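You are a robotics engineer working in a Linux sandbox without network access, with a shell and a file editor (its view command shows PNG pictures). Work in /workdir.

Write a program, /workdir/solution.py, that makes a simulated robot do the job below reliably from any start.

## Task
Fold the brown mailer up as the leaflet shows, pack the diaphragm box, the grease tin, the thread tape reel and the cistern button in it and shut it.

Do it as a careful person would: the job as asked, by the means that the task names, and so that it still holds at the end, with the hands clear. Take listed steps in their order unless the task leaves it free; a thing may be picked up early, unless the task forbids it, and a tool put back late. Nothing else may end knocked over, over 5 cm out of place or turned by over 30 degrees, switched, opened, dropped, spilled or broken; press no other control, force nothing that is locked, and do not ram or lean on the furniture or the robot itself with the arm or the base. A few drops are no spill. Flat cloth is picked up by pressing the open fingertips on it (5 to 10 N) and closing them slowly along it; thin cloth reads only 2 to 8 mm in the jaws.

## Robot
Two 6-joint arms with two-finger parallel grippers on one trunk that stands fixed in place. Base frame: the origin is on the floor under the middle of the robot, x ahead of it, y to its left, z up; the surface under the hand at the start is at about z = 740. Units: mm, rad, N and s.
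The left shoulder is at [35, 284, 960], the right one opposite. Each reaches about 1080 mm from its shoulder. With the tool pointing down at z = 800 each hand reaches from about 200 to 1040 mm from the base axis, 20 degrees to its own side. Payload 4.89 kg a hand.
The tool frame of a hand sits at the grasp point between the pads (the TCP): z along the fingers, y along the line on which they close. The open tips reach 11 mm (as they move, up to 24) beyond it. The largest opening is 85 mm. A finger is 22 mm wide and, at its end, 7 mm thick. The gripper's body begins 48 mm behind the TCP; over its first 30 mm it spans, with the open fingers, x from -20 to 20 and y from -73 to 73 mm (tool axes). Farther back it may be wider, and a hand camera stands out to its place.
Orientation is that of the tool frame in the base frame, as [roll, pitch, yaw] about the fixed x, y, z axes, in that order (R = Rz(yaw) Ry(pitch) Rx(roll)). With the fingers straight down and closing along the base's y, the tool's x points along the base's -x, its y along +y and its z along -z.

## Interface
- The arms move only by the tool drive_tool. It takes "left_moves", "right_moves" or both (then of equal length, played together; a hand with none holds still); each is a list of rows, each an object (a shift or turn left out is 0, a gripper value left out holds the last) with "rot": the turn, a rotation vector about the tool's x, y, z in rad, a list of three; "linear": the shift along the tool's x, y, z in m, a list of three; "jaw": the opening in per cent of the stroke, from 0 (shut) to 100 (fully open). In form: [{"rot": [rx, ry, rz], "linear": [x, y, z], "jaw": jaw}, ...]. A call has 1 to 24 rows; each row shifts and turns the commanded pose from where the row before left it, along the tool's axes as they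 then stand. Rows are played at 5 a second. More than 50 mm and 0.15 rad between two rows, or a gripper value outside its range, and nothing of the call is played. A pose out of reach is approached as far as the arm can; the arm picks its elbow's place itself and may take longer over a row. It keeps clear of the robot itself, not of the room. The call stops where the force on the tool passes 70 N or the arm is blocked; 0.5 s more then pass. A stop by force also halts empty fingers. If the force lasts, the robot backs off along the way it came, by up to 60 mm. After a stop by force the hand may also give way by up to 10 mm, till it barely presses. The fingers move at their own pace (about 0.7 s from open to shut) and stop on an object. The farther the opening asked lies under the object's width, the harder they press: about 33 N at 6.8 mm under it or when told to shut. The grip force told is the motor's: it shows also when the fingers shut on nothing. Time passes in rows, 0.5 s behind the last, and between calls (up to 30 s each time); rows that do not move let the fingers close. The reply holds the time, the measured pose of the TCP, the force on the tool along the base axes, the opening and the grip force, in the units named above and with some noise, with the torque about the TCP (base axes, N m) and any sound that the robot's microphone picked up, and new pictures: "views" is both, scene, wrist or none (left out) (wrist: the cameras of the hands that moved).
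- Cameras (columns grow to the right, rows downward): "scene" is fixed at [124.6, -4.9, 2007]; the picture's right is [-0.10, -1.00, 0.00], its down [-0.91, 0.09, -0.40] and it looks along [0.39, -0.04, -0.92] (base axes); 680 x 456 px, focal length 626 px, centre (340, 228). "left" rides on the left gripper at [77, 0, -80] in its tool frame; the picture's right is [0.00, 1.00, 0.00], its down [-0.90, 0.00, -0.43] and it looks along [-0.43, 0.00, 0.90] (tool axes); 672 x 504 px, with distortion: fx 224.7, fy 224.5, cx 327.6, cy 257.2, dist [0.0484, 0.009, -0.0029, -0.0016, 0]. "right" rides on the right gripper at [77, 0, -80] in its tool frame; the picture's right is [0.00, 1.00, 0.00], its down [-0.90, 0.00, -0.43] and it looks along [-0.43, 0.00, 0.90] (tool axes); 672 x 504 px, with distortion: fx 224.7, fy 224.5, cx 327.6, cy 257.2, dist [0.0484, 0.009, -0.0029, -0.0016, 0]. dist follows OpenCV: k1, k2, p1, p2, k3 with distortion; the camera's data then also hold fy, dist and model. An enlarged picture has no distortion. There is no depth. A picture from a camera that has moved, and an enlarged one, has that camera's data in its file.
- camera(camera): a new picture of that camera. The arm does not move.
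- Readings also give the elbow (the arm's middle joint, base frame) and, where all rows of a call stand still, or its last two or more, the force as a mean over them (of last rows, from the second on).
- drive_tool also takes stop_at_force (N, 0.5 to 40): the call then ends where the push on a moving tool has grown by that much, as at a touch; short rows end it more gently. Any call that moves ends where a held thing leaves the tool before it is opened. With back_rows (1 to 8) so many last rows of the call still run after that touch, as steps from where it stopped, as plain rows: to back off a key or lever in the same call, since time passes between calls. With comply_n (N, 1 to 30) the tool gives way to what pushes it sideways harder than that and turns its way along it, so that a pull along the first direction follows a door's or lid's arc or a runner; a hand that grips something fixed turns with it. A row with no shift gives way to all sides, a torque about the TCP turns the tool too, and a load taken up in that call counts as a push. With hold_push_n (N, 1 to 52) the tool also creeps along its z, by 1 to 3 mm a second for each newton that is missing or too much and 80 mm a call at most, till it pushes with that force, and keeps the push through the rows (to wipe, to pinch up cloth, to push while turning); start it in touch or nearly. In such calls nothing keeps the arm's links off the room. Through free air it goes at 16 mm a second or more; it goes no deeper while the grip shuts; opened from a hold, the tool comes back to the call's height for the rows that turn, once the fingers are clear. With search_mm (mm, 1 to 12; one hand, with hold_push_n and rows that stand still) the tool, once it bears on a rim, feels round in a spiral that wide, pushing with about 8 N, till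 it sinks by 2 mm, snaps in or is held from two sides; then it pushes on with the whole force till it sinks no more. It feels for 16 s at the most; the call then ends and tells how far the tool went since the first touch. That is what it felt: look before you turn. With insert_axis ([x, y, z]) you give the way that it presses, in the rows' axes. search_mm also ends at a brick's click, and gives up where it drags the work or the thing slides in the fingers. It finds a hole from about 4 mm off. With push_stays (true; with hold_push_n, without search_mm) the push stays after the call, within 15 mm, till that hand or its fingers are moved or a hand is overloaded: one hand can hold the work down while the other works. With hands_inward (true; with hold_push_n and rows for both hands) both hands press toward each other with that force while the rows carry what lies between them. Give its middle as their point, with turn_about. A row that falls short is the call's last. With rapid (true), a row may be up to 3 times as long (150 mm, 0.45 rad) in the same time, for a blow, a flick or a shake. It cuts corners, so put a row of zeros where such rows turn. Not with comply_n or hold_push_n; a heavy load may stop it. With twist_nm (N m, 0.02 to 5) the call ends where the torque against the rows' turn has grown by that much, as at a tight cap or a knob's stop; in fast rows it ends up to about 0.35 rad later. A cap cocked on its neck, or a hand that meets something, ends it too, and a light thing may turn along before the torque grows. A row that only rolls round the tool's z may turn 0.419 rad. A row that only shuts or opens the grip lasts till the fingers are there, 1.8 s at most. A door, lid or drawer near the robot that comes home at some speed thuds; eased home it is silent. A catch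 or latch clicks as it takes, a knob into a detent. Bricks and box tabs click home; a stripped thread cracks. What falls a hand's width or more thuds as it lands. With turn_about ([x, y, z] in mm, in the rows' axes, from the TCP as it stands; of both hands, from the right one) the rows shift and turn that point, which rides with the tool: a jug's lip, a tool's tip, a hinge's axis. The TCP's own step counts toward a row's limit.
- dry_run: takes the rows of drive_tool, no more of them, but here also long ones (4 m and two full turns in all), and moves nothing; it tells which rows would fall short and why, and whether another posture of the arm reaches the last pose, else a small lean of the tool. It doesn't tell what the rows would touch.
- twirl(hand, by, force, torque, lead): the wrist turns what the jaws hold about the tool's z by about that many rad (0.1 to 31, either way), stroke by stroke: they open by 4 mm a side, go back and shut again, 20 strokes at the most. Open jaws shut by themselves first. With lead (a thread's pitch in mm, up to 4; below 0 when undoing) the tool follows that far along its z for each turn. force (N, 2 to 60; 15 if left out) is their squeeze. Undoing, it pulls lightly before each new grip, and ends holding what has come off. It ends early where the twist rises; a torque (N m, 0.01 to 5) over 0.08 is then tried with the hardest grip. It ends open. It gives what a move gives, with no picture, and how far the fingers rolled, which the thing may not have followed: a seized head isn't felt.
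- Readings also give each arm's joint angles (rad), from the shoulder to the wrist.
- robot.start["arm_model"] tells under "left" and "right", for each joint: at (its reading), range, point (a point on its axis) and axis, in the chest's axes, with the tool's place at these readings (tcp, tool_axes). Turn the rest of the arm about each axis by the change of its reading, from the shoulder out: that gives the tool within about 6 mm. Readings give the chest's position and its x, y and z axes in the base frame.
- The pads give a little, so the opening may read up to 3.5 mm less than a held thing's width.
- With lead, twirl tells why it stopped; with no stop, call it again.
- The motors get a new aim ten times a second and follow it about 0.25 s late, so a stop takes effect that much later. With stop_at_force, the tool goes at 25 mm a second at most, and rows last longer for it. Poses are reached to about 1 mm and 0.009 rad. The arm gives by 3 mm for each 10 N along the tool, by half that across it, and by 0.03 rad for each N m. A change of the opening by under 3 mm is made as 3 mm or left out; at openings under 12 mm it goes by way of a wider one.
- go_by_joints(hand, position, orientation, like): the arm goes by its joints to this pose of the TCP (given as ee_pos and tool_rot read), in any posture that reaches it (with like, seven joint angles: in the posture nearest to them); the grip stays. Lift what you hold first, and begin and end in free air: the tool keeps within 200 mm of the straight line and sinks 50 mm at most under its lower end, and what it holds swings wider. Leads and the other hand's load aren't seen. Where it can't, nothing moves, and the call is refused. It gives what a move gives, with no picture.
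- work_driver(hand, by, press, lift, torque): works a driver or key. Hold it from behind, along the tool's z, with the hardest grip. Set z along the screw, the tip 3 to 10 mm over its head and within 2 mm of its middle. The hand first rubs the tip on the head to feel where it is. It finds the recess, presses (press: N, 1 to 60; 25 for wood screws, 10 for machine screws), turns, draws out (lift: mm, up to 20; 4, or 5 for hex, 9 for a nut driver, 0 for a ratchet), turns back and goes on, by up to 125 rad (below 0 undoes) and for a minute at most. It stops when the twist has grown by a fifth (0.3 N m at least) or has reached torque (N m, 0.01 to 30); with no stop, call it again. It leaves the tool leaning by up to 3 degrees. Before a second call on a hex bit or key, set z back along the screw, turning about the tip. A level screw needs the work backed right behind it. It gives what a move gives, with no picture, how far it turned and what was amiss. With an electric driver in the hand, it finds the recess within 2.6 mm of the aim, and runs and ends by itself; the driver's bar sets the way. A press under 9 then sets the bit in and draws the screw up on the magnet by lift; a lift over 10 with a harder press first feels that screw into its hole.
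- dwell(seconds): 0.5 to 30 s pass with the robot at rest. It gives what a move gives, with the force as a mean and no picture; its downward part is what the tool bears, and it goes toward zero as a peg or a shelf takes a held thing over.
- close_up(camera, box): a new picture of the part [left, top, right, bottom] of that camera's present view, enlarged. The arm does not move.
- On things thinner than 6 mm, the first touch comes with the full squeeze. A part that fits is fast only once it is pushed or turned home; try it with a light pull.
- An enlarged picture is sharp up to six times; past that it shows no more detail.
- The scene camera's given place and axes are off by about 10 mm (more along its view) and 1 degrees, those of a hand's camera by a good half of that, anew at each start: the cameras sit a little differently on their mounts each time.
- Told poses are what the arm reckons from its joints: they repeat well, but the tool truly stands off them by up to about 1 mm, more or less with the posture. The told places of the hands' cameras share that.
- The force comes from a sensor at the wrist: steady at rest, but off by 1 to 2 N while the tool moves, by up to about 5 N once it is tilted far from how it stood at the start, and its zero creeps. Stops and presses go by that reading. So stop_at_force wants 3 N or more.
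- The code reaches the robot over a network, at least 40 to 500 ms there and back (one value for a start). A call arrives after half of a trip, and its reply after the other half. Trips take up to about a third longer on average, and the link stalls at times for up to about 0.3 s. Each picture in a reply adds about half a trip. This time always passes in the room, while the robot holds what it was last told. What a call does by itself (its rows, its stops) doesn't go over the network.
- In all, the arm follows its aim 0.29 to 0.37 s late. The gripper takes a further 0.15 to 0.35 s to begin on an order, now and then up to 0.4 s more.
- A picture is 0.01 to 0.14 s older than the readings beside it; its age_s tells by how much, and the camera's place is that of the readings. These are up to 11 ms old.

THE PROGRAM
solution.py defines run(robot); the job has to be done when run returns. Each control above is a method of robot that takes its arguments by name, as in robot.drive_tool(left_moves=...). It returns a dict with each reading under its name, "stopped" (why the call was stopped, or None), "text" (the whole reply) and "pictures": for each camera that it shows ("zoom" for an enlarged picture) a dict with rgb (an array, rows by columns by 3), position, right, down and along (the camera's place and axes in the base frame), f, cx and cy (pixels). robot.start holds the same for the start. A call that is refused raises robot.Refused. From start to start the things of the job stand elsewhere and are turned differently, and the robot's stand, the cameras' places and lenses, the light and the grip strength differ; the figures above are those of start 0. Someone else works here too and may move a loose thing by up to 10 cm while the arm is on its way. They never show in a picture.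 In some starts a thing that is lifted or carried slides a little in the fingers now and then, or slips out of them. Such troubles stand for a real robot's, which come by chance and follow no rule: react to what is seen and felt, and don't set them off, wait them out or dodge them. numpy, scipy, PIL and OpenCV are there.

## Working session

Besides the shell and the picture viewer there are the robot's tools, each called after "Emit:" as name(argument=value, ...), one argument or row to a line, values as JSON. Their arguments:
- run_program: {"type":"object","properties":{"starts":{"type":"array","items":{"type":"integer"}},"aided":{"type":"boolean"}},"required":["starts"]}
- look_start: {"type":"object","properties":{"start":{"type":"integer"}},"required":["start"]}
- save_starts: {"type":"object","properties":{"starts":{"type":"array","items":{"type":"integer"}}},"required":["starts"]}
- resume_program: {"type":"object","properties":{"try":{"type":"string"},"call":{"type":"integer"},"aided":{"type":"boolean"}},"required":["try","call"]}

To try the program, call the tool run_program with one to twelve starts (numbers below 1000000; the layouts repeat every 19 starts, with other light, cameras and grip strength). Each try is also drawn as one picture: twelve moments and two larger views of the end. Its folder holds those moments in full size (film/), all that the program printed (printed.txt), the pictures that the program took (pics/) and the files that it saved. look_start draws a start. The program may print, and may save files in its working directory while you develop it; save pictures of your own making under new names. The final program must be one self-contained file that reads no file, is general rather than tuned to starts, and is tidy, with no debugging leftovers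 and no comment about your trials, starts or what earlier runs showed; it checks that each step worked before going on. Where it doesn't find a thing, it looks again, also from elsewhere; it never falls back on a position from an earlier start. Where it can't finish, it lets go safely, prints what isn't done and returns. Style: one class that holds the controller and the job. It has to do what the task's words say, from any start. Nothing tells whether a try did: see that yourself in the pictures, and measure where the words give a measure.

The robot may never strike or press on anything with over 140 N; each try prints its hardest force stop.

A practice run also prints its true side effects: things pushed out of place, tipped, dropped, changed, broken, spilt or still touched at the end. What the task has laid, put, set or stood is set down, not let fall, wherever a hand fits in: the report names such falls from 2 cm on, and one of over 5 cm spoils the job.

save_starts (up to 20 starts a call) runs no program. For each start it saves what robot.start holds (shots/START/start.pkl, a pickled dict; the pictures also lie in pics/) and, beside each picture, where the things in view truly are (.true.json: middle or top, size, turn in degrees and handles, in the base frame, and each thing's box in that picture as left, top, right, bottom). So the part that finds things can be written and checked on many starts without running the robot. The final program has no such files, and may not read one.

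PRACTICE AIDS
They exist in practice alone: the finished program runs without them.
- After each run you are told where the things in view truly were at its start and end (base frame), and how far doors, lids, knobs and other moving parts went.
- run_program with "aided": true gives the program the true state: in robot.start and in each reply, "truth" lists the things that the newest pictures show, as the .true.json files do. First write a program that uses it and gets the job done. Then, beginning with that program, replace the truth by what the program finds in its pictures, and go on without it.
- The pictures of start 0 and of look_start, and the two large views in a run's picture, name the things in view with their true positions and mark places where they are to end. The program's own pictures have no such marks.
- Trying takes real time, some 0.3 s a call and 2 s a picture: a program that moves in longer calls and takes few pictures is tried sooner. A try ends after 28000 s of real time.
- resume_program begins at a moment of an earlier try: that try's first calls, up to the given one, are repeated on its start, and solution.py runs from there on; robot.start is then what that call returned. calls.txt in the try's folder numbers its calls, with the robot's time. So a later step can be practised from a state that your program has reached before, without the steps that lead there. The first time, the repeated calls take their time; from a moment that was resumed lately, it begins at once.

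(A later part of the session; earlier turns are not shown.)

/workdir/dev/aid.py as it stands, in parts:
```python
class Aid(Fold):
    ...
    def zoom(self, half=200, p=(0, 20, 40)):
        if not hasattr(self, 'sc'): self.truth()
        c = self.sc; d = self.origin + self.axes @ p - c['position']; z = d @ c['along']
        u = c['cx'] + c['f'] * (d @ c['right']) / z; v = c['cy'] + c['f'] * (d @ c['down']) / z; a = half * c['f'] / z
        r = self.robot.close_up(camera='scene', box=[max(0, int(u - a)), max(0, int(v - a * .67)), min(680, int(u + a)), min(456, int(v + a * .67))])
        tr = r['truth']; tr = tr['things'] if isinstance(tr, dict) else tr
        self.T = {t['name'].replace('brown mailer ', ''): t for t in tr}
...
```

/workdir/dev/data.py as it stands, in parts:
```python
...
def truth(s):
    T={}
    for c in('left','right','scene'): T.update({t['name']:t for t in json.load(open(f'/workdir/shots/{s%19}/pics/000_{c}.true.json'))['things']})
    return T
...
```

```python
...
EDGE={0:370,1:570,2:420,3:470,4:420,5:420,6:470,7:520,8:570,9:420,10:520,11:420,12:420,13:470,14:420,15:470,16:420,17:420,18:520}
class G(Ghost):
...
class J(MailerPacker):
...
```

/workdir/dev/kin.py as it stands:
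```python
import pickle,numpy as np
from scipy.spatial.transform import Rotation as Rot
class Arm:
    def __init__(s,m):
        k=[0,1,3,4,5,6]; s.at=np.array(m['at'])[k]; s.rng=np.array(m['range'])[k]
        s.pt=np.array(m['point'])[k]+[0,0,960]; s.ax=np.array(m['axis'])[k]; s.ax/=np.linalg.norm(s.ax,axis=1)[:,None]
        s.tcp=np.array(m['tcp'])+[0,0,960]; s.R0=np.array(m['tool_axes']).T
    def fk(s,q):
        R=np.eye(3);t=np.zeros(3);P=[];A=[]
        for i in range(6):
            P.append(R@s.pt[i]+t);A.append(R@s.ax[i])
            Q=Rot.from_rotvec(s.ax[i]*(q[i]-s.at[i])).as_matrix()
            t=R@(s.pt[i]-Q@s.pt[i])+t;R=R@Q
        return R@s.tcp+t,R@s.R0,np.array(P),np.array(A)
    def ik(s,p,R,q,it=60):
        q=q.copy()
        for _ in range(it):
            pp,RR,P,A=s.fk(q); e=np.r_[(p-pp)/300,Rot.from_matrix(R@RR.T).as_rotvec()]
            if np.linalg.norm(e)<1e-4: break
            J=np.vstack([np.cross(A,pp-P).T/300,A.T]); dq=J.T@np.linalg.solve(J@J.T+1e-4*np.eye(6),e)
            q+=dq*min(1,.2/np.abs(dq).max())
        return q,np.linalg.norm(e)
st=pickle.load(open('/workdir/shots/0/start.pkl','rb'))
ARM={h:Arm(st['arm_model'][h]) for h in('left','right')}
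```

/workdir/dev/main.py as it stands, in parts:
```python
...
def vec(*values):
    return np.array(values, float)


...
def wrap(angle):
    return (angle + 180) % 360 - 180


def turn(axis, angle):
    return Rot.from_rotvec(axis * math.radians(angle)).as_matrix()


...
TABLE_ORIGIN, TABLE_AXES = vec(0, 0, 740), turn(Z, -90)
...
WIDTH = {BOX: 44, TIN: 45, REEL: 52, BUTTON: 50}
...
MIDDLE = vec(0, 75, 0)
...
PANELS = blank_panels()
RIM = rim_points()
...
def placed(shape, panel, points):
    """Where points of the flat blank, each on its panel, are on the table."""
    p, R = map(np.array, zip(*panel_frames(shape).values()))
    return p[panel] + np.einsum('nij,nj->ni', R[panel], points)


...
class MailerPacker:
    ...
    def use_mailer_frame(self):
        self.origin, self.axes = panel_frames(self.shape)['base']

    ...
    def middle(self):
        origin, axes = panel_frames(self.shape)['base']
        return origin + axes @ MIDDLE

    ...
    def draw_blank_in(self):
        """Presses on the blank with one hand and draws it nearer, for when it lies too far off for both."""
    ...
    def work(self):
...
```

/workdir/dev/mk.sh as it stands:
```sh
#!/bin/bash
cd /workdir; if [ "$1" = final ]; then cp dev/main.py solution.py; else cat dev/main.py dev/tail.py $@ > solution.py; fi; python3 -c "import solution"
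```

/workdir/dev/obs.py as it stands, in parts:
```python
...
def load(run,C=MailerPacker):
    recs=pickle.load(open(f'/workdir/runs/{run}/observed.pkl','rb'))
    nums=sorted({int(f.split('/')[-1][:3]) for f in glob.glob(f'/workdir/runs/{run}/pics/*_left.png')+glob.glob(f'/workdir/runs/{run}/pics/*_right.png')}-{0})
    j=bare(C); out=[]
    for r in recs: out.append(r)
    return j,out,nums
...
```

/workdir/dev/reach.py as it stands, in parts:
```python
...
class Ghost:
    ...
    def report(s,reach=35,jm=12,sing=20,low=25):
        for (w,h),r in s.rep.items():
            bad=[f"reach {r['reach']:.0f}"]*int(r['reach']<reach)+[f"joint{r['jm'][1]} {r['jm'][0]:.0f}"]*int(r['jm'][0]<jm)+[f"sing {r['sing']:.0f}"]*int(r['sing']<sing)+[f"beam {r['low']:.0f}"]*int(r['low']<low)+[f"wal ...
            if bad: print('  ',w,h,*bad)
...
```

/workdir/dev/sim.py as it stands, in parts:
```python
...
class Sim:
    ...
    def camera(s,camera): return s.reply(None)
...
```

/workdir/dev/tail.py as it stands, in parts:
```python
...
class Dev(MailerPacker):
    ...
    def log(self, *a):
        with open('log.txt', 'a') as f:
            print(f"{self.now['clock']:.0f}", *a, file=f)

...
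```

```bash
cd /workdir; python3 /tmp/scan.py 055 2>&1 | cut -c1-200 | head -70; for s in 120 121; do echo == $s; grep -n -i "stow\|park\|spot\|down\|ERROR\|draw_to\|find" runs/055_start$s/log.txt | cut -c1-130 | head -60; done
```

```text
runs/055_start114
runs/055_start115
runs/055_start116
runs/055_start117
runs/055_start120
  529 ERROR in stow stopped in row 11 (left hand): the held thing left the tool; the commanded pose is now the m
  543 mailer jump 10,1,1 after stow grease tin
  553     spot grea L28 0.00 NOT SEEN err None 
  560 grea moved 224,16 in stow grease tin
runs/055_start121
  54 diap moved 6,-71 in park diaphragm box
  59 diap moved -27,-8 in park diaphragm box
  616 ERROR in stow stopped in row 5 (right hand): the held thing left the tool; the commanded pose is now the m
  640     spot thre L36 0.00 NOT SEEN err None 
  647 thre moved -15,-21 in stow thread tape reel
runs/055_start122
  28     spot grea L6 0.04 NOT SEEN err None 
  599     spot diap L34 0.00 NOT SEEN err None 
runs/055_start124
  39 diap moved -54,-44 in park diaphragm box
runs/055_start127
runs/055_start129
runs/055_start130
  686 cist moved 9,54 in stow cistern button
runs/055_start97
== 120
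2:20 park cistern button
3:29     spot cist L6 0.85 [122 100   0] err [-2.  2.  0.] 
4:46     down cist [-0.1 -0.2  0.7]
5:49     spot cist L7 0.91 [238 209   0] err [-2.  2.  0.] 
52:478 stow diaphragm box
53:484     spot diap L22 0.87 [-322  363    0] err [-1. -0.  0.] 
54:506     down diap [ 0.3 -0.8  1. ]
55:514     spot diap L24 0.89 [-93  94   3] err [-1.  0.  0.] 
56:514 stow grease tin
57:519     spot grea L25 0.93 [-470   72    0] err [-1.  0.  0.] 
59:529 ERROR in stow stopped in row 11 (left hand): the held thing left the tool; the commanded pose is now the measured one
62:553     spot grea L28 0.00 NOT SEEN err None 
63:553 find grease tin
64:557 stow grease tin
65:560     spot grea L30 0.93 [-246   88    0] err [-1.  0.  0.] 
66:579     down grea [-1.3 -0.3  1.6]
68:596     spot grea L33 0.91 [-86  96  22] err [-2.  0.  0.] 
69:596 stow thread tape reel
70:600     spot thre L34 0.93 [284 120   0] err [-1.  2.  0.] 
71:619     down thre [0.1 0.1 0.8]
72:627     spot thre L36 0.89 [-15  96   3] err [-1.  1.  0.] 
73:627 stow cistern button
74:630     spot cist L37 0.90 [238 209   0] err [-2.  2.  0.] 
75:649     down cist [ 0.2 -1.3  2.1]
76:658     spot cist L39 0.77 [-15  95  20] err [-1.  2.  0.] 
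== 121
2:20 park diaphragm box
3:29     spot diap L6 0.89 [-320  371    0] err [-1. -0.  0.] 
6:54     spot diap L7 0.51 [-314  300    0] err [27.  8.  0.] 
7:59     spot diap L8 0.78 [-341  292    0] err [0. 0. 0.] 
8:62     spot diap L9 0.88 [-342  291    0] err [-1. -0.  0.] 
9:79     down diap [-0.9 -0.4  1. ]
10:81     spot diap L10 0.89 [-351  290    0] err [-0. -1.  0.] 
11:81 park cistern button
12:86     spot cist L11 0.88 [118  44   0] err [-1.  1.  0.] 
13:102     down cist [-0.5 -0.5  0.8]
14:105     spot cist L12 0.88 [238  70   0] err [-1.  0.  0.] 
61:540 stow diaphragm box
62:545     spot diap L27 0.89 [-351  290    0] err [-0. -1.  0.] 
63:564     down diap [-1.1 -0.5  1.1]
64:573     spot diap L29 0.91 [-88  94   3] err [-1. -0.  0.] 
65:573 stow grease tin
66:577     spot grea L30 0.93 [-376  136    0] err [-1.  0.  0.] 
67:595     down grea [ 0.4 -0.1  1.7]
68:602     spot grea L32 0.92 [-87  93  22] err [-0.  0.  0.] 
69:602 stow thread tape reel
70:606     spot thre L33 0.94 [237 169   0] err [-1.  1.  0.] 
72:616 ERROR in stow stopped in row 5 (right hand): the held thing left the tool; the commanded pose is now the measured one
75:640     spot thre L36 0.00 NOT SEEN err None 
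76:640 find thread tape reel
77:643 stow thread tape reel
78:647     spot thre L38 0.94 [222 148   0] err [-0.  0.  0.] 
79:665     down thre [-0.4 -0.   1.8]
81:684     spot thre L41 0.89 [-18  94   3] err [-0.  1.  0.] 
82:684 stow cistern button
83:687     spot cist L42 0.88 [238  70   0] err [-1.  0.  0.] 
84:706     down cist [-0.  -0.9  0.8]
85:714     spot cist L44 0.84 [-18  93  20] err [-1.  1.  0.] 
```

```bash
cd /workdir; python3 - <<'E'
import json
for c in('scene','left','right'):
    d=json.load(open(f'shots/0/pics/000_{c}.true.json'))
    for t in d['things']:
        if 'now' not in t: print(c,{k:v for k,v in t.items() if k!='box'})
    print([k for k in d if k!='things'])
E
sed -n '/599/,+8p' runs/055_start122/log.txt | cut -c1-150 | head -14
```

```text
scene {'name': 'brown mailer', 'centre': [535.0, 37.0, 741.0], 'size': [186.0, 113.0, 3.0], 'yaw': -104.0, 'tilt': 0, 'foot_top_z': [740.0, 743.0]}
scene {'name': 'diaphragm box', 'centre': [437.0, 273.0, 749.0], 'size': [56.0, 44.0, 19.0], 'yaw': 145.0, 'tilt': 0, 'foot_top_z': [740.0, 759.0]}
scene {'name': 'brown mailer inside', 'top': [539.0, 36.0, 743.0], 'size': [142.0, 86.0], 'yaw': -104.0}
scene {'name': 'grease tin', 'centre': [745.0, 180.0, 749.0], 'size': [45.0, 45.0, 19.0], 'yaw': -62.0, 'tilt': 0, 'foot_top_z': [740.0, 759.0]}
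scene {'name': 'thread tape reel', 'centre': [576.0, -262.0, 748.0], 'size': [52.0, 52.0, 17.0], 'yaw': -103.0, 'tilt': 0, 'foot_top_z': [740.0, 757.0]}
scene {'name': 'cistern button', 'centre': [686.0, -256.0, 749.0], 'size': [50.0, 50.0, 19.0], 'yaw': -88.0, 'tilt': 0, 'foot_top_z': [740.0, 759.0]}
['time_s']
left {'name': 'brown mailer', 'centre': [535.0, 37.0, 741.0], 'size': [186.0, 113.0, 3.0], 'yaw': -104.0, 'tilt': 0, 'foot_top_z': [740.0, 743.0]}
left {'name': 'diaphragm box', 'centre': [437.0, 273.0, 749.0], 'size': [56.0, 44.0, 19.0], 'yaw': 145.0, 'tilt': 0, 'foot_top_z': [740.0, 759.0]}
left {'name': 'brown mailer inside', 'top': [539.0, 36.0, 743.0], 'size': [142.0, 86.0], 'yaw': -104.0}
left {'name': 'grease tin', 'centre': [745.0, 180.0, 749.0], 'size': [45.0, 45.0, 19.0], 'yaw': -62.0, 'tilt': 0, 'foot_top_z': [740.0, 759.0]}
left {'name': 'thread tape reel', 'centre': [576.0, -262.0, 748.0], 'size': [52.0, 52.0, 17.0], 'yaw': -103.0, 'tilt': 0, 'foot_top_z': [740.0, 757.0]}
left {'name': 'cistern button', 'centre': [686.0, -256.0, 749.0], 'size': [50.0, 50.0, 19.0], 'yaw': -88.0, 'tilt': 0, 'foot_top_z': [740.0, 759.0]}
['time_s']
right {'name': 'brown mailer', 'centre': [535.0, 37.0, 741.0], 'size': [186.0, 113.0, 3.0], 'yaw': -104.0, 'tilt': 0, 'foot_top_z': [740.0, 743.0]}
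right {'name': 'diaphragm box', 'centre': [437.0, 273.0, 749.0], 'size': [56.0, 44.0, 19.0], 'yaw': 145.0, 'tilt': 0, 'foot_top_z': [740.0, 759.0]}
right {'name': 'brown mailer inside', 'top': [539.0, 36.0, 743.0], 'size': [142.0, 86.0], 'yaw': -104.0}
right {'name': 'grease tin', 'centre': [745.0, 180.0, 749.0], 'size': [45.0, 45.0, 19.0], 'yaw': -62.0, 'tilt': 0, 'foot_top_z': [740.0, 759.0]}
right {'name': 'thread tape reel', 'centre': [576.0, -262.0, 748.0], 'size': [52.0, 52.0, 17.0], 'yaw': -103.0, 'tilt': 0, 'foot_top_z': [740.0, 757.0]}
right {'name': 'cistern button', 'centre': [686.0, -256.0, 749.0], 'size': [50.0, 50.0, 19.0], 'yaw': -88.0, 'tilt': 0, 'foot_top_z': [740.0, 759.0]}
['time_s']
599     spot diap L34 0.00 NOT SEEN err None 
599 find diaphragm box
603 stow diaphragm box
609     spot diap L36 0.88 [-439  290    0] err [ 0. -0.  0.] 
628     down diap [ 0.  -0.5 -2.2]
635   observe L37 q=0.98 (-49,90.2,0.1) err -0.2,0.2,0.1 front=91 back=91 LFE=90 LBE=90/90 LWn=-12/-12 LW=90/89 LT=90/92 LL=90 RFE=90 RBE=90/90 RWn=-1
645     spot diap L39 0.89 [-85  93   3] err [-0. -0.  0.] 
645 stow grease tin
649     spot grea L40 0.94 [-340  279    0] err [-1.  0.  0.] 
```

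View /workdir/runs/055_start120/film.png

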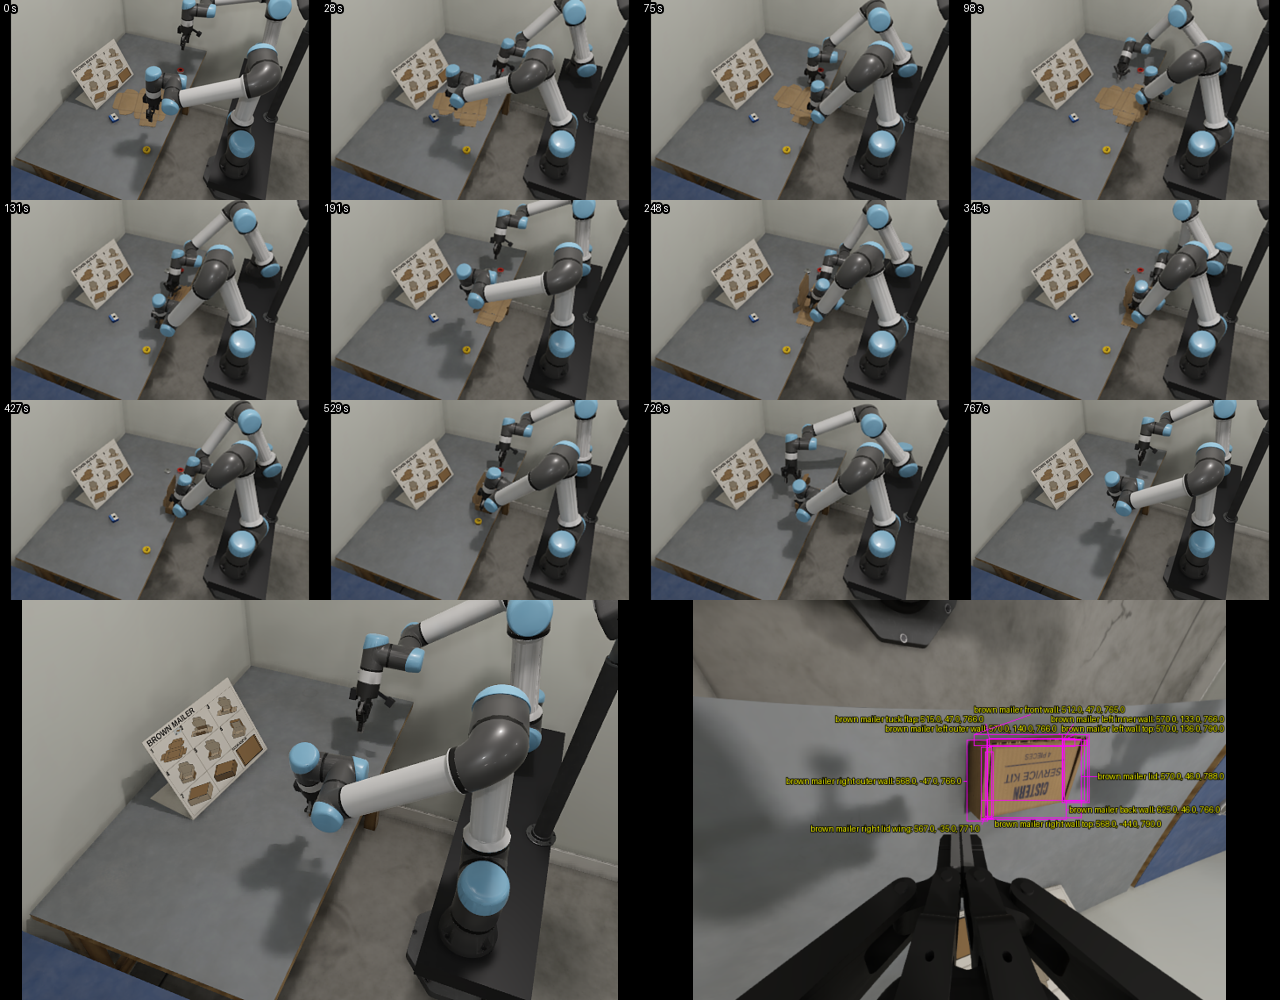

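```bash
cd /workdir; ls runs/00[1-4]*/pics | grep -i zoom | head; find runs -name "*zoom*.png" | head -8; sed -n '/^5[0-9][0-9] stow diap/,+8p' runs/055_start122/log.txt | cut -c1-150 | head -10; grep -n "diap" runs/055_start122/log.txt | head -8
```

```text
001_zoom.json
001_zoom.png
002_zoom.json
002_zoom.png
003_zoom.json
003_zoom.png
004_zoom.json
004_zoom.png
005_zoom.json
005_zoom.png
runs/030_start18/pics/108_zoom.png
runs/030_start18/pics/092_zoom.png
runs/030_start18/pics/137_zoom.png
runs/030_start18/pics/129_zoom.png
runs/030_start18/pics/114_zoom.png
runs/021_start18/pics/090_zoom.png
runs/019_start18/pics/021_zoom.png
runs/019_start18/pics/052_zoom.png
563 stow diaphragm box
563 park diaphragm box
569     spot diap L31 0.89 [-332  425    0] err [-0. -1.  0.] 
586     down diap [-0.1 -0.3  1.3]
589     spot diap L32 0.85 [-440  290    0] err [-1. -0.  0.] 
599     spot diap L34 0.00 NOT SEEN err None 
599 find diaphragm box
603 stow diaphragm box
609     spot diap L36 0.88 [-439  290    0] err [ 0. -0.  0.] 
67:563 stow diaphragm box
68:563 park diaphragm box
69:569     spot diap L31 0.89 [-332  425    0] err [-0. -1.  0.] 
70:586     down diap [-0.1 -0.3  1.3]
71:589     spot diap L32 0.85 [-440  290    0] err [-1. -0.  0.] 
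72:599     spot diap L34 0.00 NOT SEEN err None 
73:599 find diaphragm box
74:603 stow diaphragm box
```

```bash
cd /workdir; ls runs/00[1-4]*/pics/*zoom.png; python3 - <<'E'
import cv2,glob,numpy as np
F=sorted(glob.glob('/workdir/runs/00[1-2]*/pics/*zoom.png'))[:6]
ims=[cv2.resize(cv2.imread(f),(560,400)) for f in F]
while len(ims)<6: ims.append(ims[0]*0)
cv2.imwrite('/tmp/a.png',np.vstack([np.hstack(ims[:3]),np.hstack(ims[3:])]))
E
```

```text
runs/002_start0/pics/001_zoom.png
runs/002_start0/pics/002_zoom.png
runs/002_start0/pics/003_zoom.png
runs/002_start0/pics/004_zoom.png
runs/002_start0/pics/005_zoom.png
runs/002_start0/pics/006_zoom.png
runs/002_start0/pics/007_zoom.png
runs/002_start0/pics/008_zoom.png
runs/002_start0/pics/009_zoom.png
runs/002_start0/pics/010_zoom.png
runs/003_start12/pics/026_zoom.png
runs/004_start9/pics/015_zoom.png
runs/004_start9/pics/017_zoom.png
runs/004_start9/pics/020_zoom.png
runs/004_start9/pics/022_zoom.png
```

View /tmp/a.png

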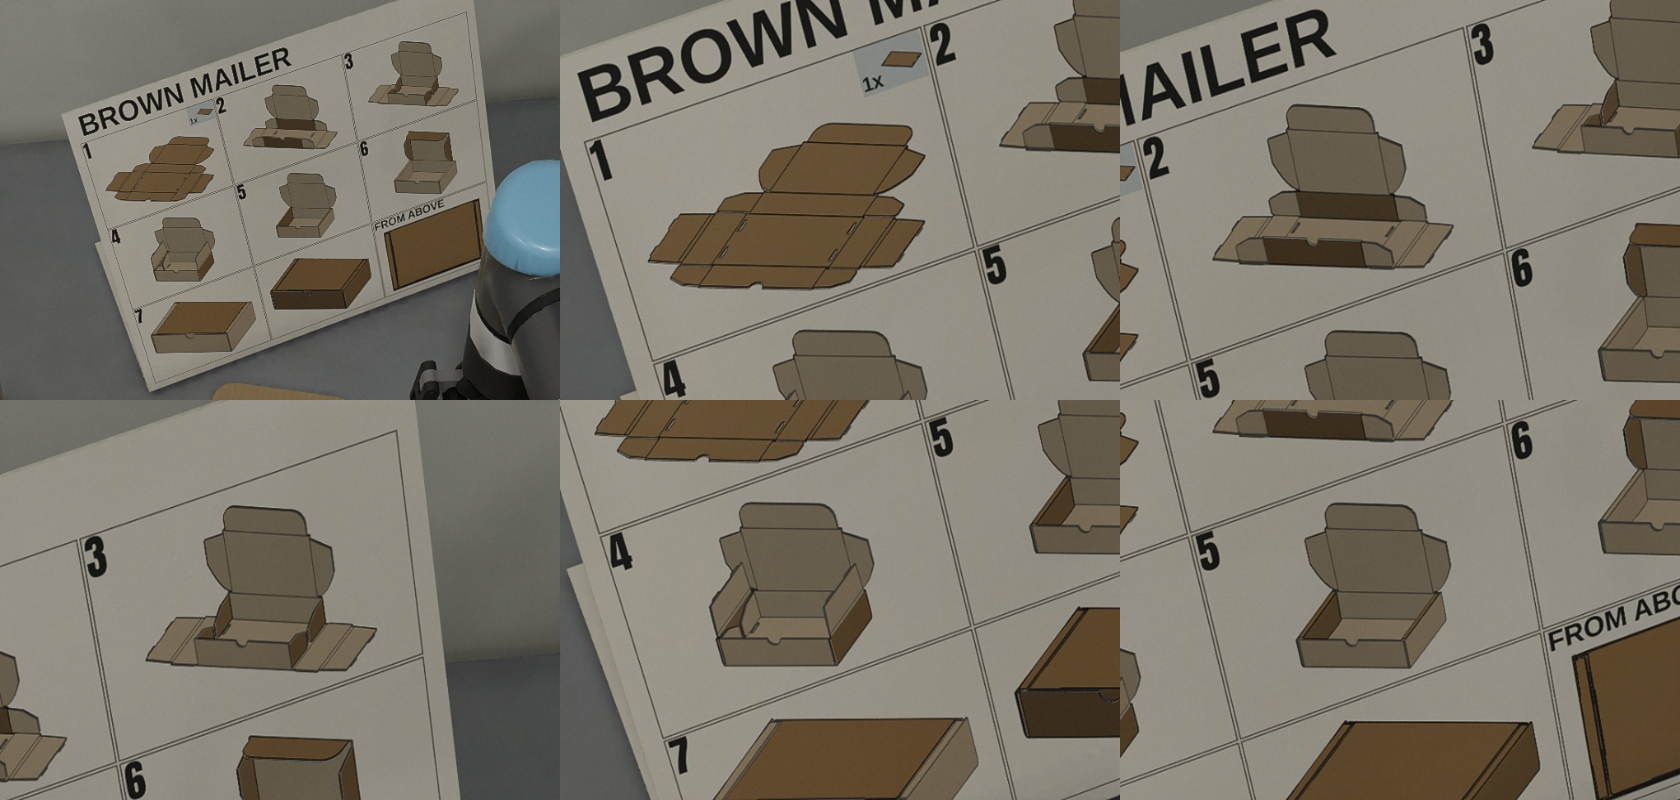

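```bash
cd /workdir/dev; cat ghost.py; export PYTHONPATH=$PYTHONPATH:.; python3 - <<'E'
from data import *
import main as M
E={0:370,**dict.fromkeys((2,4,5,9,11,12,14,16,17),420),**dict.fromkeys((3,6,13,15),470),**dict.fromkeys((7,10,18),520),1:570,8:570}
for s in range(19):
    T=truth(s); f=lambda n:(M.TABLE_AXES.T@(np.array(T[n]['centre'])-M.TABLE_ORIGIN))[:2]-(0,E[s])
    yaw=M.wrap(T['brown mailer']['yaw']+90); mid=f('brown mailer')+(M.turn(M.Z,yaw)@M.MIDDLE)[:2]
    print(s,E[s],'mid',np.int32(mid),int(yaw),*[np.int32(f(n)) if n in T else None for n in M.WIDTH])
E
```

```text
"""Runs main's whole job on the IK ghost with perfect sight, for the 19 layouts."""
import sys,io,contextlib,traceback; from reach import Ghost; from data import truth; from main import *
EDGE={0:370,1:570,2:420,3:470,4:420,5:420,6:470,7:520,8:570,9:420,10:520,11:420,12:420,13:470,14:420,15:470,16:420,17:420,18:520}
class G(Ghost):
    class Refused(Exception): pass
    def where(s):
        return '>'.join([f'{f.name}' for f in traceback.extract_stack() if f.filename.endswith('main.py') and f.name not in('play','move','go','grip','press','attempt','unpin','work','<lambda>','achieve','hover')][-2:])
class J(MailerPacker):
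    def look(s,*h): s.robot.t+=1.5; return []
    def search_blank(s,v): return dict(s.shape or s.s0)
    def search_edge(s,v): return s.e0
    def recognise(s,v,r):
        for names,_ in r:
            for n in np.ravel(names):
                if n in('back','front') or n.split()[-1] in('wall','top','lining'): s.shape[str(n)]=90.
        s.clicks=2; return True
    def fit(s,v,sh,*a,**k): return dict(sh),1
    def spot(s,n,v,c=None,span=None):
        s.things.setdefault(n,s.t0[n]); return True
    def grip(s,h,w): super().grip(h,w); s.robot.t+=1; return w+7
    def check_held(s,*a): pass
    def stow(s,n):
        super().stow(n)
        if abs(s.tip('left')[0][0])<100 or abs(s.tip('right')[0][0])<100: s.things[n]=(s.origin+s.axes@s.slot(n),90)
    def park(s,n): a=s.things[n][0]; super().park(n); s.log.append(f'{n[:4]}{np.int32(a-(WORK_X,s.edge,0))[:2]}>{np.int32(s.things[n][0]-(WORK_X,s.edge,0))[:2]}')
    def shove(s,h,r): s.log.append(f'shove{r[-1][1]:.0f}'); super().shove(h,r)
    def draw_blank_in(s): s.log.append('DRAW'); super().draw_blank_in(); s.shape['y']-=45
    def press(s,h,p,f): R=s.tip(h)[1]; s.go(h,(against(p,Z,R)-5*Z,R)); s.robot.t+=1.2
for n in eval(sys.argv[1]):
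    T=truth(n); g=G(); j=J(g); j.log=[]; t=T['brown mailer']; to=lambda c:TABLE_AXES.T@(vec(*c)*(1,1,0))
    p=to(t['centre']); j.s0={**dict.fromkeys(PANELS,0.),'x':p[0],'y':p[1],'yaw':wrap(t['yaw']+90.)}; j.e0=EDGE[n]; j.t0={k:(to(T[k]['centre']),T[k]['yaw']+90) for k in WIDTH}
    print(n,EDGE[n],end=' '); j.work(); print('   t',round(g.t),*j.log); g.report(reach=8,jm=int(sys.argv[2]),sing=12,low=30)
0 370 mid [-18 237] -14 [-272   67] [-179  375] [262 205] [256 316]
1 570 mid [249 187] -16 [-195  131] [ 53 346] [480 119] [492 201]
2 420 mid [-62 210] 32 [-392  220] [-287  127] [389 161] [296 275]
3 470 mid [-99 304] 78 [-348  204] [-201   65] [330 131] [295 411]
4 420 mid [ 79 239] -117 [-300  169] [-148  334] [356 337] [330 230]
5 420 mid [-86 248] 155 [-267   91] [-354  253] [314 363] [197 344]
6 470 mid [-128  261] 14 [-321  363] [-468   71] [285 117] [124  98]
7 520 mid [-67 272] -25 [-318  371] [-375  135] [238 168] [119  43]
8 570 mid [105 134] 167 [-331  426] [-179  222] [346  73] [383 242]
9 420 mid [-72 221] 21 [-320  194] [-269  285] [238 151] [180 320]
10 520 mid [-176  170] 165 [-399  244] [-477  137] [207  51] [137 267]
11 420 mid [-56 267] 0 [-339  143] [-460  193] [212 158] [148  59]
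12 420 mid [ 45 259] -43 [-235  275] [-291  153] [243 162] [316 286]
13 470 mid [-147  199] -180 [-349  102] [-368  182] [140 122] [253 137]
14 420 mid [-22 190] 7 [-293  191] [-225   57] [389 159] [204 286]
15 470 mid [-106  128] 135 [-403  118] [-319  297] [323 265] [129 275]
16 420 mid [ -2 213] -117 [-220  324] [-349  184] [165 366] [311 267]
17 420 mid [184 244] -38 [-136  375] [-194  125] [441 104] [421 215]
18 520 mid [-55 208] 14 [-407  345] [-510  116] [249 116] [183 275]
```

```bash
cd /workdir/dev; export PYTHONPATH=$PYTHONPATH:.; cat reach.py | head -70; python3 - <<'E'
s=open('ghost.py').read()
a=s.index("for n in eval(sys.argv[1]):")
s=s[:a]+'''def layout(n):
    r=np.random.default_rng(n); e=r.choice([370,420,420,420,470,520,570]); o=r.uniform(-130,190) if r.random()<.4 else r.uniform(-110,40)
    yaw=r.uniform(-180,180); mid=vec(o+r.uniform(-60,60),e+r.uniform(130,305),0); p=mid-turn(Z,yaw)@MIDDLE
    s0={**dict.fromkeys(PANELS,0.),'x':p[0],'y':p[1],'yaw':yaw}; rim=placed(s0,*RIM[:2]); t0={}
    for k,side in zip(WIDTH,(-1,-1,1,1)):
        while 1:
            q=vec(o+side*r.uniform(130,400),e+r.uniform(45,425),0)
            if -520<q[0]<500 and np.linalg.norm(rim-q,axis=1).min()>45 and np.linalg.norm(q-mid)>170 and all(np.linalg.norm(q-a)>78 for a,_ in t0.values()): break
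        t0[k]=q,r.uniform(0,180)
    return s0,e,t0
for n in eval(sys.argv[1]):
    g=G(); j=J(g); j.log=[]
    if n<19:
        T=truth(n); t=T['brown mailer']; to=lambda c:TABLE_AXES.T@(vec(*c)*(1,1,0))
        p=to(t['centre']); j.s0={**dict.fromkeys(PANELS,0.),'x':p[0],'y':p[1],'yaw':wrap(t['yaw']+90.)}; j.e0=EDGE[n]; j.t0={k:(to(T[k]['centre']),T[k]['yaw']+90) for k in WIDTH}
    else:
        j.s0,j.e0,j.t0=layout(n)
    j.shape=j.s0; print(n,j.e0,np.int32(j.middle()[:2]-(0,j.e0)),int(j.s0['yaw']),end=' '); j.shape=None; j.work(); print('   t',round(g.t),*j.log); g.report(reach=int(sys.argv[3]) if sys.argv[3:] else 8,jm=int(sys.argv[2]),sing=12,low=30); sys.stdout.flush()
'''
open('ghost.py','w').write(s)
E
(OMP_NUM_THREADS=1 timeout 540 python3 ghost.py "range(100,160)" 2 0 > /tmp/g1.txt 2>&1 & OMP_NUM_THREADS=1 timeout 540 python3 ghost.py "range(200,260)" 2 0 > /tmp/g2.txt 2>&1; wait); cat /tmp/g1.txt /tmp/g2.txt | grep -c "is folded"; cat /tmp/g1.txt /tmp/g2.txt | grep -v "is folded" | grep -v "^   t" | cut -c1-150 | head -60
```

```text
"""Ghost robot: follows the rows with IK and reports reach / joint margins per source line."""
import sys, math, traceback, numpy as np
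sys.path.insert(0,'/workdir/dev')
from kin import ARM, Rot
class Ghost:
    def __init__(s):
        s.q={h:ARM[h].at.copy() for h in ARM}; s.cmd={h:ARM[h].fk(s.q[h])[:2] for h in ARM}; s.rep={}; s.t=0; s.jaw={h:85 for h in ARM}; s.start=s.reply(); s.minD=(999,'')
    def reply(s):
        r=dict(clock=s.t,stopped=None,text='heard: click, click',pictures={})
        for h in ARM: r.update({h+'_ee_pos':s.cmd[h][0].tolist(),h+'_tool_rot':Rot.from_matrix(s.cmd[h][1]).as_euler('xyz').tolist(),h+'_force':[0,0,0],h+'_grip_width':s.jaw[h],h+'_grasp_force':0,h+'_joint angles':np.insert(s.q[h],2,0).tolist()})
        return r
    def where(s):
        for f in traceback.extract_stack()[::-1]:
            if f.name not in ('where','drive_tool','play','move','go','shift','grip','pin','unpin','<listcomp>','drive'): return f'{f.name}:{f.lineno}'
    def drive_tool(s,left_moves=None,right_moves=None,**k):
        w=s.where(); s.t+=.8+.2*len(left_moves or right_moves)
        for i in range(len(left_moves or right_moves)):
            for h,mv in(('left',left_moves),('right',right_moves)):
                if not mv: continue
                row=mv[i]; p,R=s.cmd[h]; p=p+R@row['linear']*1e3; R=R@Rot.from_rotvec(row['rot']).as_matrix(); s.cmd[h]=p,R; A=ARM[h]
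                if 'jaw' in row: s.jaw[h]=row['jaw']*.85
                q,e=A.ik(p,R,s.q[h]); P=A.fk(q)[2]
                sh=P[1]; ax=A.fk(q)[3][1]; d=P[3]-sh; d-=ax*(d@ax); reach=817-np.linalg.norm(d)-e*300
                if e<1e-3: s.q[h]=q
                jm=np.degrees(np.minimum(q-A.rng[:,0],A.rng[:,1]-q)); jm[2]=math.degrees(A.rng[2,1]-q[2])
                r=s.rep.setdefault((w,h),dict(reach=999,jm=(999,0),sing=90,low=999,wall=999))
                r['reach']=min(r['reach'],reach); r['jm']=min(r['jm'],(jm.min(),int(jm.argmin())+1)); r['sing']=min(r['sing'],math.degrees(math.asin(abs(math.sin(q[4])))))
                ax=A.fk(q)[3]; r['wall']=min(r['wall'],*[c[1]+700-60 for c in (P[3],P[4],P[5],P[5]+R[:,2]*-55,P[4]+ax[4]*55,P[4]-ax[4]*55)])
                for c in P[3:]:
                    r['low']=min(r['low'],math.hypot(max(0,c[0]-170),max(0,c[2]-798))-60)
        return s.reply()
    def dwell(s,seconds): s.t+=seconds+.3; return s.reply()
    def report(s,reach=35,jm=12,sing=20,low=25):
        for (w,h),r in s.rep.items():
            bad=[f"reach {r['reach']:.0f}"]*int(r['reach']<reach)+[f"joint{r['jm'][1]} {r['jm'][0]:.0f}"]*int(r['jm'][0]<jm)+[f"sing {r['sing']:.0f}"]*int(r['sing']<sing)+[f"beam {r['low']:.0f}"]*int(r['low']<low)+[f"wall {r['wall']:.0f}"]*int(r['wall']<40)
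            if bad: print('  ',w,h,*bad)
if __name__=='__main__':
    from fold import *
    for edge,y in eval(sys.argv[1]):
        g=Ghost(); j=Fold(g); j.origin=vec(edge+56.5,y,740); j.locate=lambda:0; j.find=lambda n:(vec(edge+150,-300*ITEMS[n][2],749),0)
        import io,contextlib
        with contextlib.redirect_stdout(io.StringIO()):
            j.fold_back_wall(); j.fold_front_wall(); j.fold_ears(1); j.fold_ears(-1); j.slide_tray(edge+16); j.roll_side(1); j.roll_side(-1); j.slide_tray(edge+80)
            for n,f in ((REEL,3),(BOX,3),(BUTTON,20),(TIN,22)): j.pack(n,f)
            j.crease_lid(); j.shut()
        print('edge',edge,'y',y,'t',round(g.t)); g.report()
120
```

```bash
cd /workdir/dev; grep -h -B1 "DRAW" /tmp/g1.txt /tmp/g2.txt | grep -v "^--" | cut -c1-220 | head -30; cat /tmp/g1.txt /tmp/g2.txt | grep -v "is folded" | grep -v "^   t" | wc -l; grep -h "^   t" /tmp/g1.txt /tmp/g2.txt | awk '{print gsub(/shove/,"")}' | sort | uniq -c; head -8 /tmp/g1.txt | cut -c1-200
```

```text
122 570 [ 29 218] -104 The mailer is folded, packed and shut.
   t 719 grea[-260  285]>[-290  290] cist[327  83]>[350  80] DRAW shove-90 shove-30 shove0
124 570 [ 54 294] 89 The mailer is folded, packed and shut.
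   t 721 diap[-164  177]>[-290  180] grea[-87 420]>[-290  290] DRAW DRAW shove30 shove0
134 520 [-52 269] 100 The mailer is folded, packed and shut.
   t 717 grea[-204   59]>[-290   70] cist[266  77]>[310 160] DRAW shove86 shove29 shove0
156 570 [-128  262] -153 The mailer is folded, packed and shut.
   t 746 grea[-292   92]>[-340   70] thre[153 347]>[310 290] cist[195 103]>[350 100] DRAW shove-89 shove-30 shove0
215 570 [191 143] 126 The mailer is folded, packed and shut.
   t 777 diap[-14 265]>[-290  270] grea[ 18 167]>[510 210] thre[427 284]>[450 290] cist[371 362]>[530 100] DRAW shove88 shove29 shove0
225 570 [ 58 288] -97 The mailer is folded, packed and shut.
   t 727 diap[-148  322]>[-290  160] DRAW DRAW DRAW shove-87 shove-29 shove0
245 570 [-94 216] -138 The mailer is folded, packed and shut.
   t 746 grea[-260  330]>[-310  290] thre[250 262]>[310 280] cist[216 423]>[410 290] DRAW shove-89 shove-30 shove0
0
     36 1
     34 2
     50 3
      1 4
100 520 [ -9 234] -164 The mailer is folded, packed and shut.
   t 711 grea[-197  417]>[-290  290] cist[257 423]>[380 290] shove-90 shove-30 shove0
101 420 [ 96 291] 32 The mailer is folded, packed and shut.
   t 704 diap[-193  183]>[-290  180] grea[-113  193]>[-290  280] cist[401  65]>[430  70] shove0
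102 420 [ 35 211] -72 The mailer is folded, packed and shut.
   t 672 grea[-131   86]>[-300   90] shove-29 shove0
103 420 [-28 148] 129 The mailer is folded, packed and shut.
   t 729 diap[-229  296]>[-350  290] thre[226 409]>[290 290] cist[123 395]>[300 190] shove90 shove30 shove0
```

```bash
cd /workdir; grep -H -i "left the tool\|slipped" runs/04[2-9]*/printed.txt runs/05*/printed.txt | cut -c1-150; cat dev/askew.py; for r in 052_start104 055_start120 055_start121; do echo $r; grep -B2 -A1 "left the tool" runs/$r/log.txt | cut -c1-110; done
```

```text
runs/047_start58/printed.txt:Packing the diaphragm box: stopped in row 6 (left hand): the held thing left the tool; the commanded pose is now the meas
runs/047_start66/printed.txt:Setting the cistern button aside: the cistern button slipped out
runs/047_start73/printed.txt:Packing the thread tape reel: stopped in row 4 (right hand): the held thing left the tool; the commanded pose is now the 
runs/048_start77/printed.txt:Packing the diaphragm box: stopped in row 4 (left hand): the held thing left the tool; the commanded pose is now the meas
runs/048_start88/printed.txt:Packing the thread tape reel: stopped in row 3 (right hand): the held thing left the tool; the commanded pose is now the 
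runs/052_start104/printed.txt:Packing the grease tin: stopped in row 10 (left hand): the held thing left the tool; the commanded pose is now the measu
runs/055_start120/printed.txt:Packing the grease tin: stopped in row 11 (left hand): the held thing left the tool; the commanded pose is now the measu
runs/055_start121/printed.txt:Setting the diaphragm box aside: stopped in row 13 (left hand): the held thing left the tool; the commanded pose is now 
runs/055_start121/printed.txt:Packing the thread tape reel: stopped in row 5 (right hand): the held thing left the tool; the commanded pose is now the

class Askew(Dev):
    """Sets one thing down at a wrong place in the tray, to exercise the recovery."""
    wrong = None
    def set_down(self, name, hand, width, tip):
        if self.wrong and self.wrong[0] == name and not self.flat() and abs(tip[0]) < 100:
            _, there, lower = self.wrong; self.wrong = None
            self.log('ASKEW', name, there)
            tip = vec(*there, tip[2] - lower)
            self.go(hand, ((*there, 70), None), speed=100)
        super().set_down(name, hand, width, tip)

def run(robot):
    j = Askew(robot)
    T = robot.start.get('truth') or []
    T = T['things'] if isinstance(T, dict) else T
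    m = [t for t in T if t['name'] == 'brown mailer']
    key = (round(m[0]['centre'][0] / 2), round(m[0]['centre'][1] / 2)) if m else (0, 0)
    for (x, y), wrong in {(612, 57): (BOX, (-50, -18), 0), (571, 46): (REEL, (46, -16), 0), (536, 13): (TIN, (45, -18), 19), (656, 37): (BUTTON, (44, -10), 0), (625, 6): (BOX, (10, 20), 0)}.items():
        if abs(key[0] * 2 - x) < 4 and abs(key[1] * 2 - y) < 4: j.wrong = wrong
    j.work()
052_start104
573 stow grease tin
577     spot grea L29 0.94 [-338  289    0] err [ 1. -0.  0.] 
588    TEXT stopped in row 10 (left hand): the held thing left the tool
588 ERROR in stow stopped in row 10 (left hand): the held thing left the tool; the commanded pose is now the m
588 WITHDRAW
055_start120
514 stow grease tin
519     spot grea L25 0.93 [-470   72    0] err [-1.  0.  0.] 
529    TEXT stopped in row 11 (left hand): the held thing left the tool
529 ERROR in stow stopped in row 11 (left hand): the held thing left the tool; the commanded pose is now the m
529 WITHDRAW
055_start121
20 park diaphragm box
29     spot diap L6 0.89 [-320  371    0] err [-1. -0.  0.] 
42    TEXT stopped in row 13 (left hand): the held thing left the tool
42 WITHDRAW
--
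602 stow thread tape reel
606     spot thre L33 0.94 [237 169   0] err [-1.  1.  0.] 
616    TEXT stopped in row 5 (right hand): the held thing left the tool
616 ERROR in stow stopped in row 5 (right hand): the held thing left the tool; the commanded pose is now the m
616 WITHDRAW
```

```bash
cd /workdir/dev; cat > drop.py <<'E'

class Drop(Dev):
    """Lets each thing go once in the carry over the tray, to exercise the recovery."""
    drops, drawn = {}, False
    def turn_blank(self):
        if not self.drawn and self.middle()[1] - self.edge > 215:
            self.drawn = True
            self.use_mailer_frame()
            return self.draw_blank_in()
        super().turn_blank()

    def stow(self, name):
        self.stowing = name
        try:
            super().stow(name)
        finally:
            self.stowing = None

    def go(self, hand, *path, **options):
        name = getattr(self, 'stowing', None)
        if name in self.drops and self.carrying and len(path) == 3 and path[2][0][2] == 78:
            x, side, R = self.drops.pop(name), np.sign(path[0][0][0]), path[0][1]
            self.log('DROP', name, x)
            self.carrying = None
            super().go(hand, *path[:2], ((side * x, -4, 78), R), ((side * (x - 32), 0, 78), R, self.jaw[hand] + 22), **options)
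            self.state(hand)
            raise RuntimeError('let go')
        return super().go(hand, *path, **options)

    def state(self, hand):
        T = {}
        for cam in (hand, 'scene'):
            t = self.robot.camera(camera=cam).get('truth') or []
            T.update({t['name']: t for t in (t['things'] if isinstance(t, dict) else t)})
        self.show(T)

    def show(self, T):
        self.log('    STATE', *[f"{n[:4]}{np.int32(np.round(self.axes.T @ (TABLE_AXES.T @ (T[n]['centre'] - TABLE_ORIGIN) - self.origin)))} tilt {T[n]['tilt']}" for n in WIDTH if n in T and abs(T[n]['centre'][1] - 50) < 260])

    def seen_in_tray(self, name):
        r = super().seen_in_tray(name)
        self.show(self.T)
        return r

def run(robot):
    j = Drop(robot)
    rng = np.random.default_rng(int(abs(sum(robot.start['left_ee_pos']) + robot.start['pictures']['left']['f']) * 1000))
    j.drops = {n: int(rng.uniform(55, 130)) for n in WIDTH}
    j.work()
E
./mk.sh dev/drop.py
```

```text
(no output)
```

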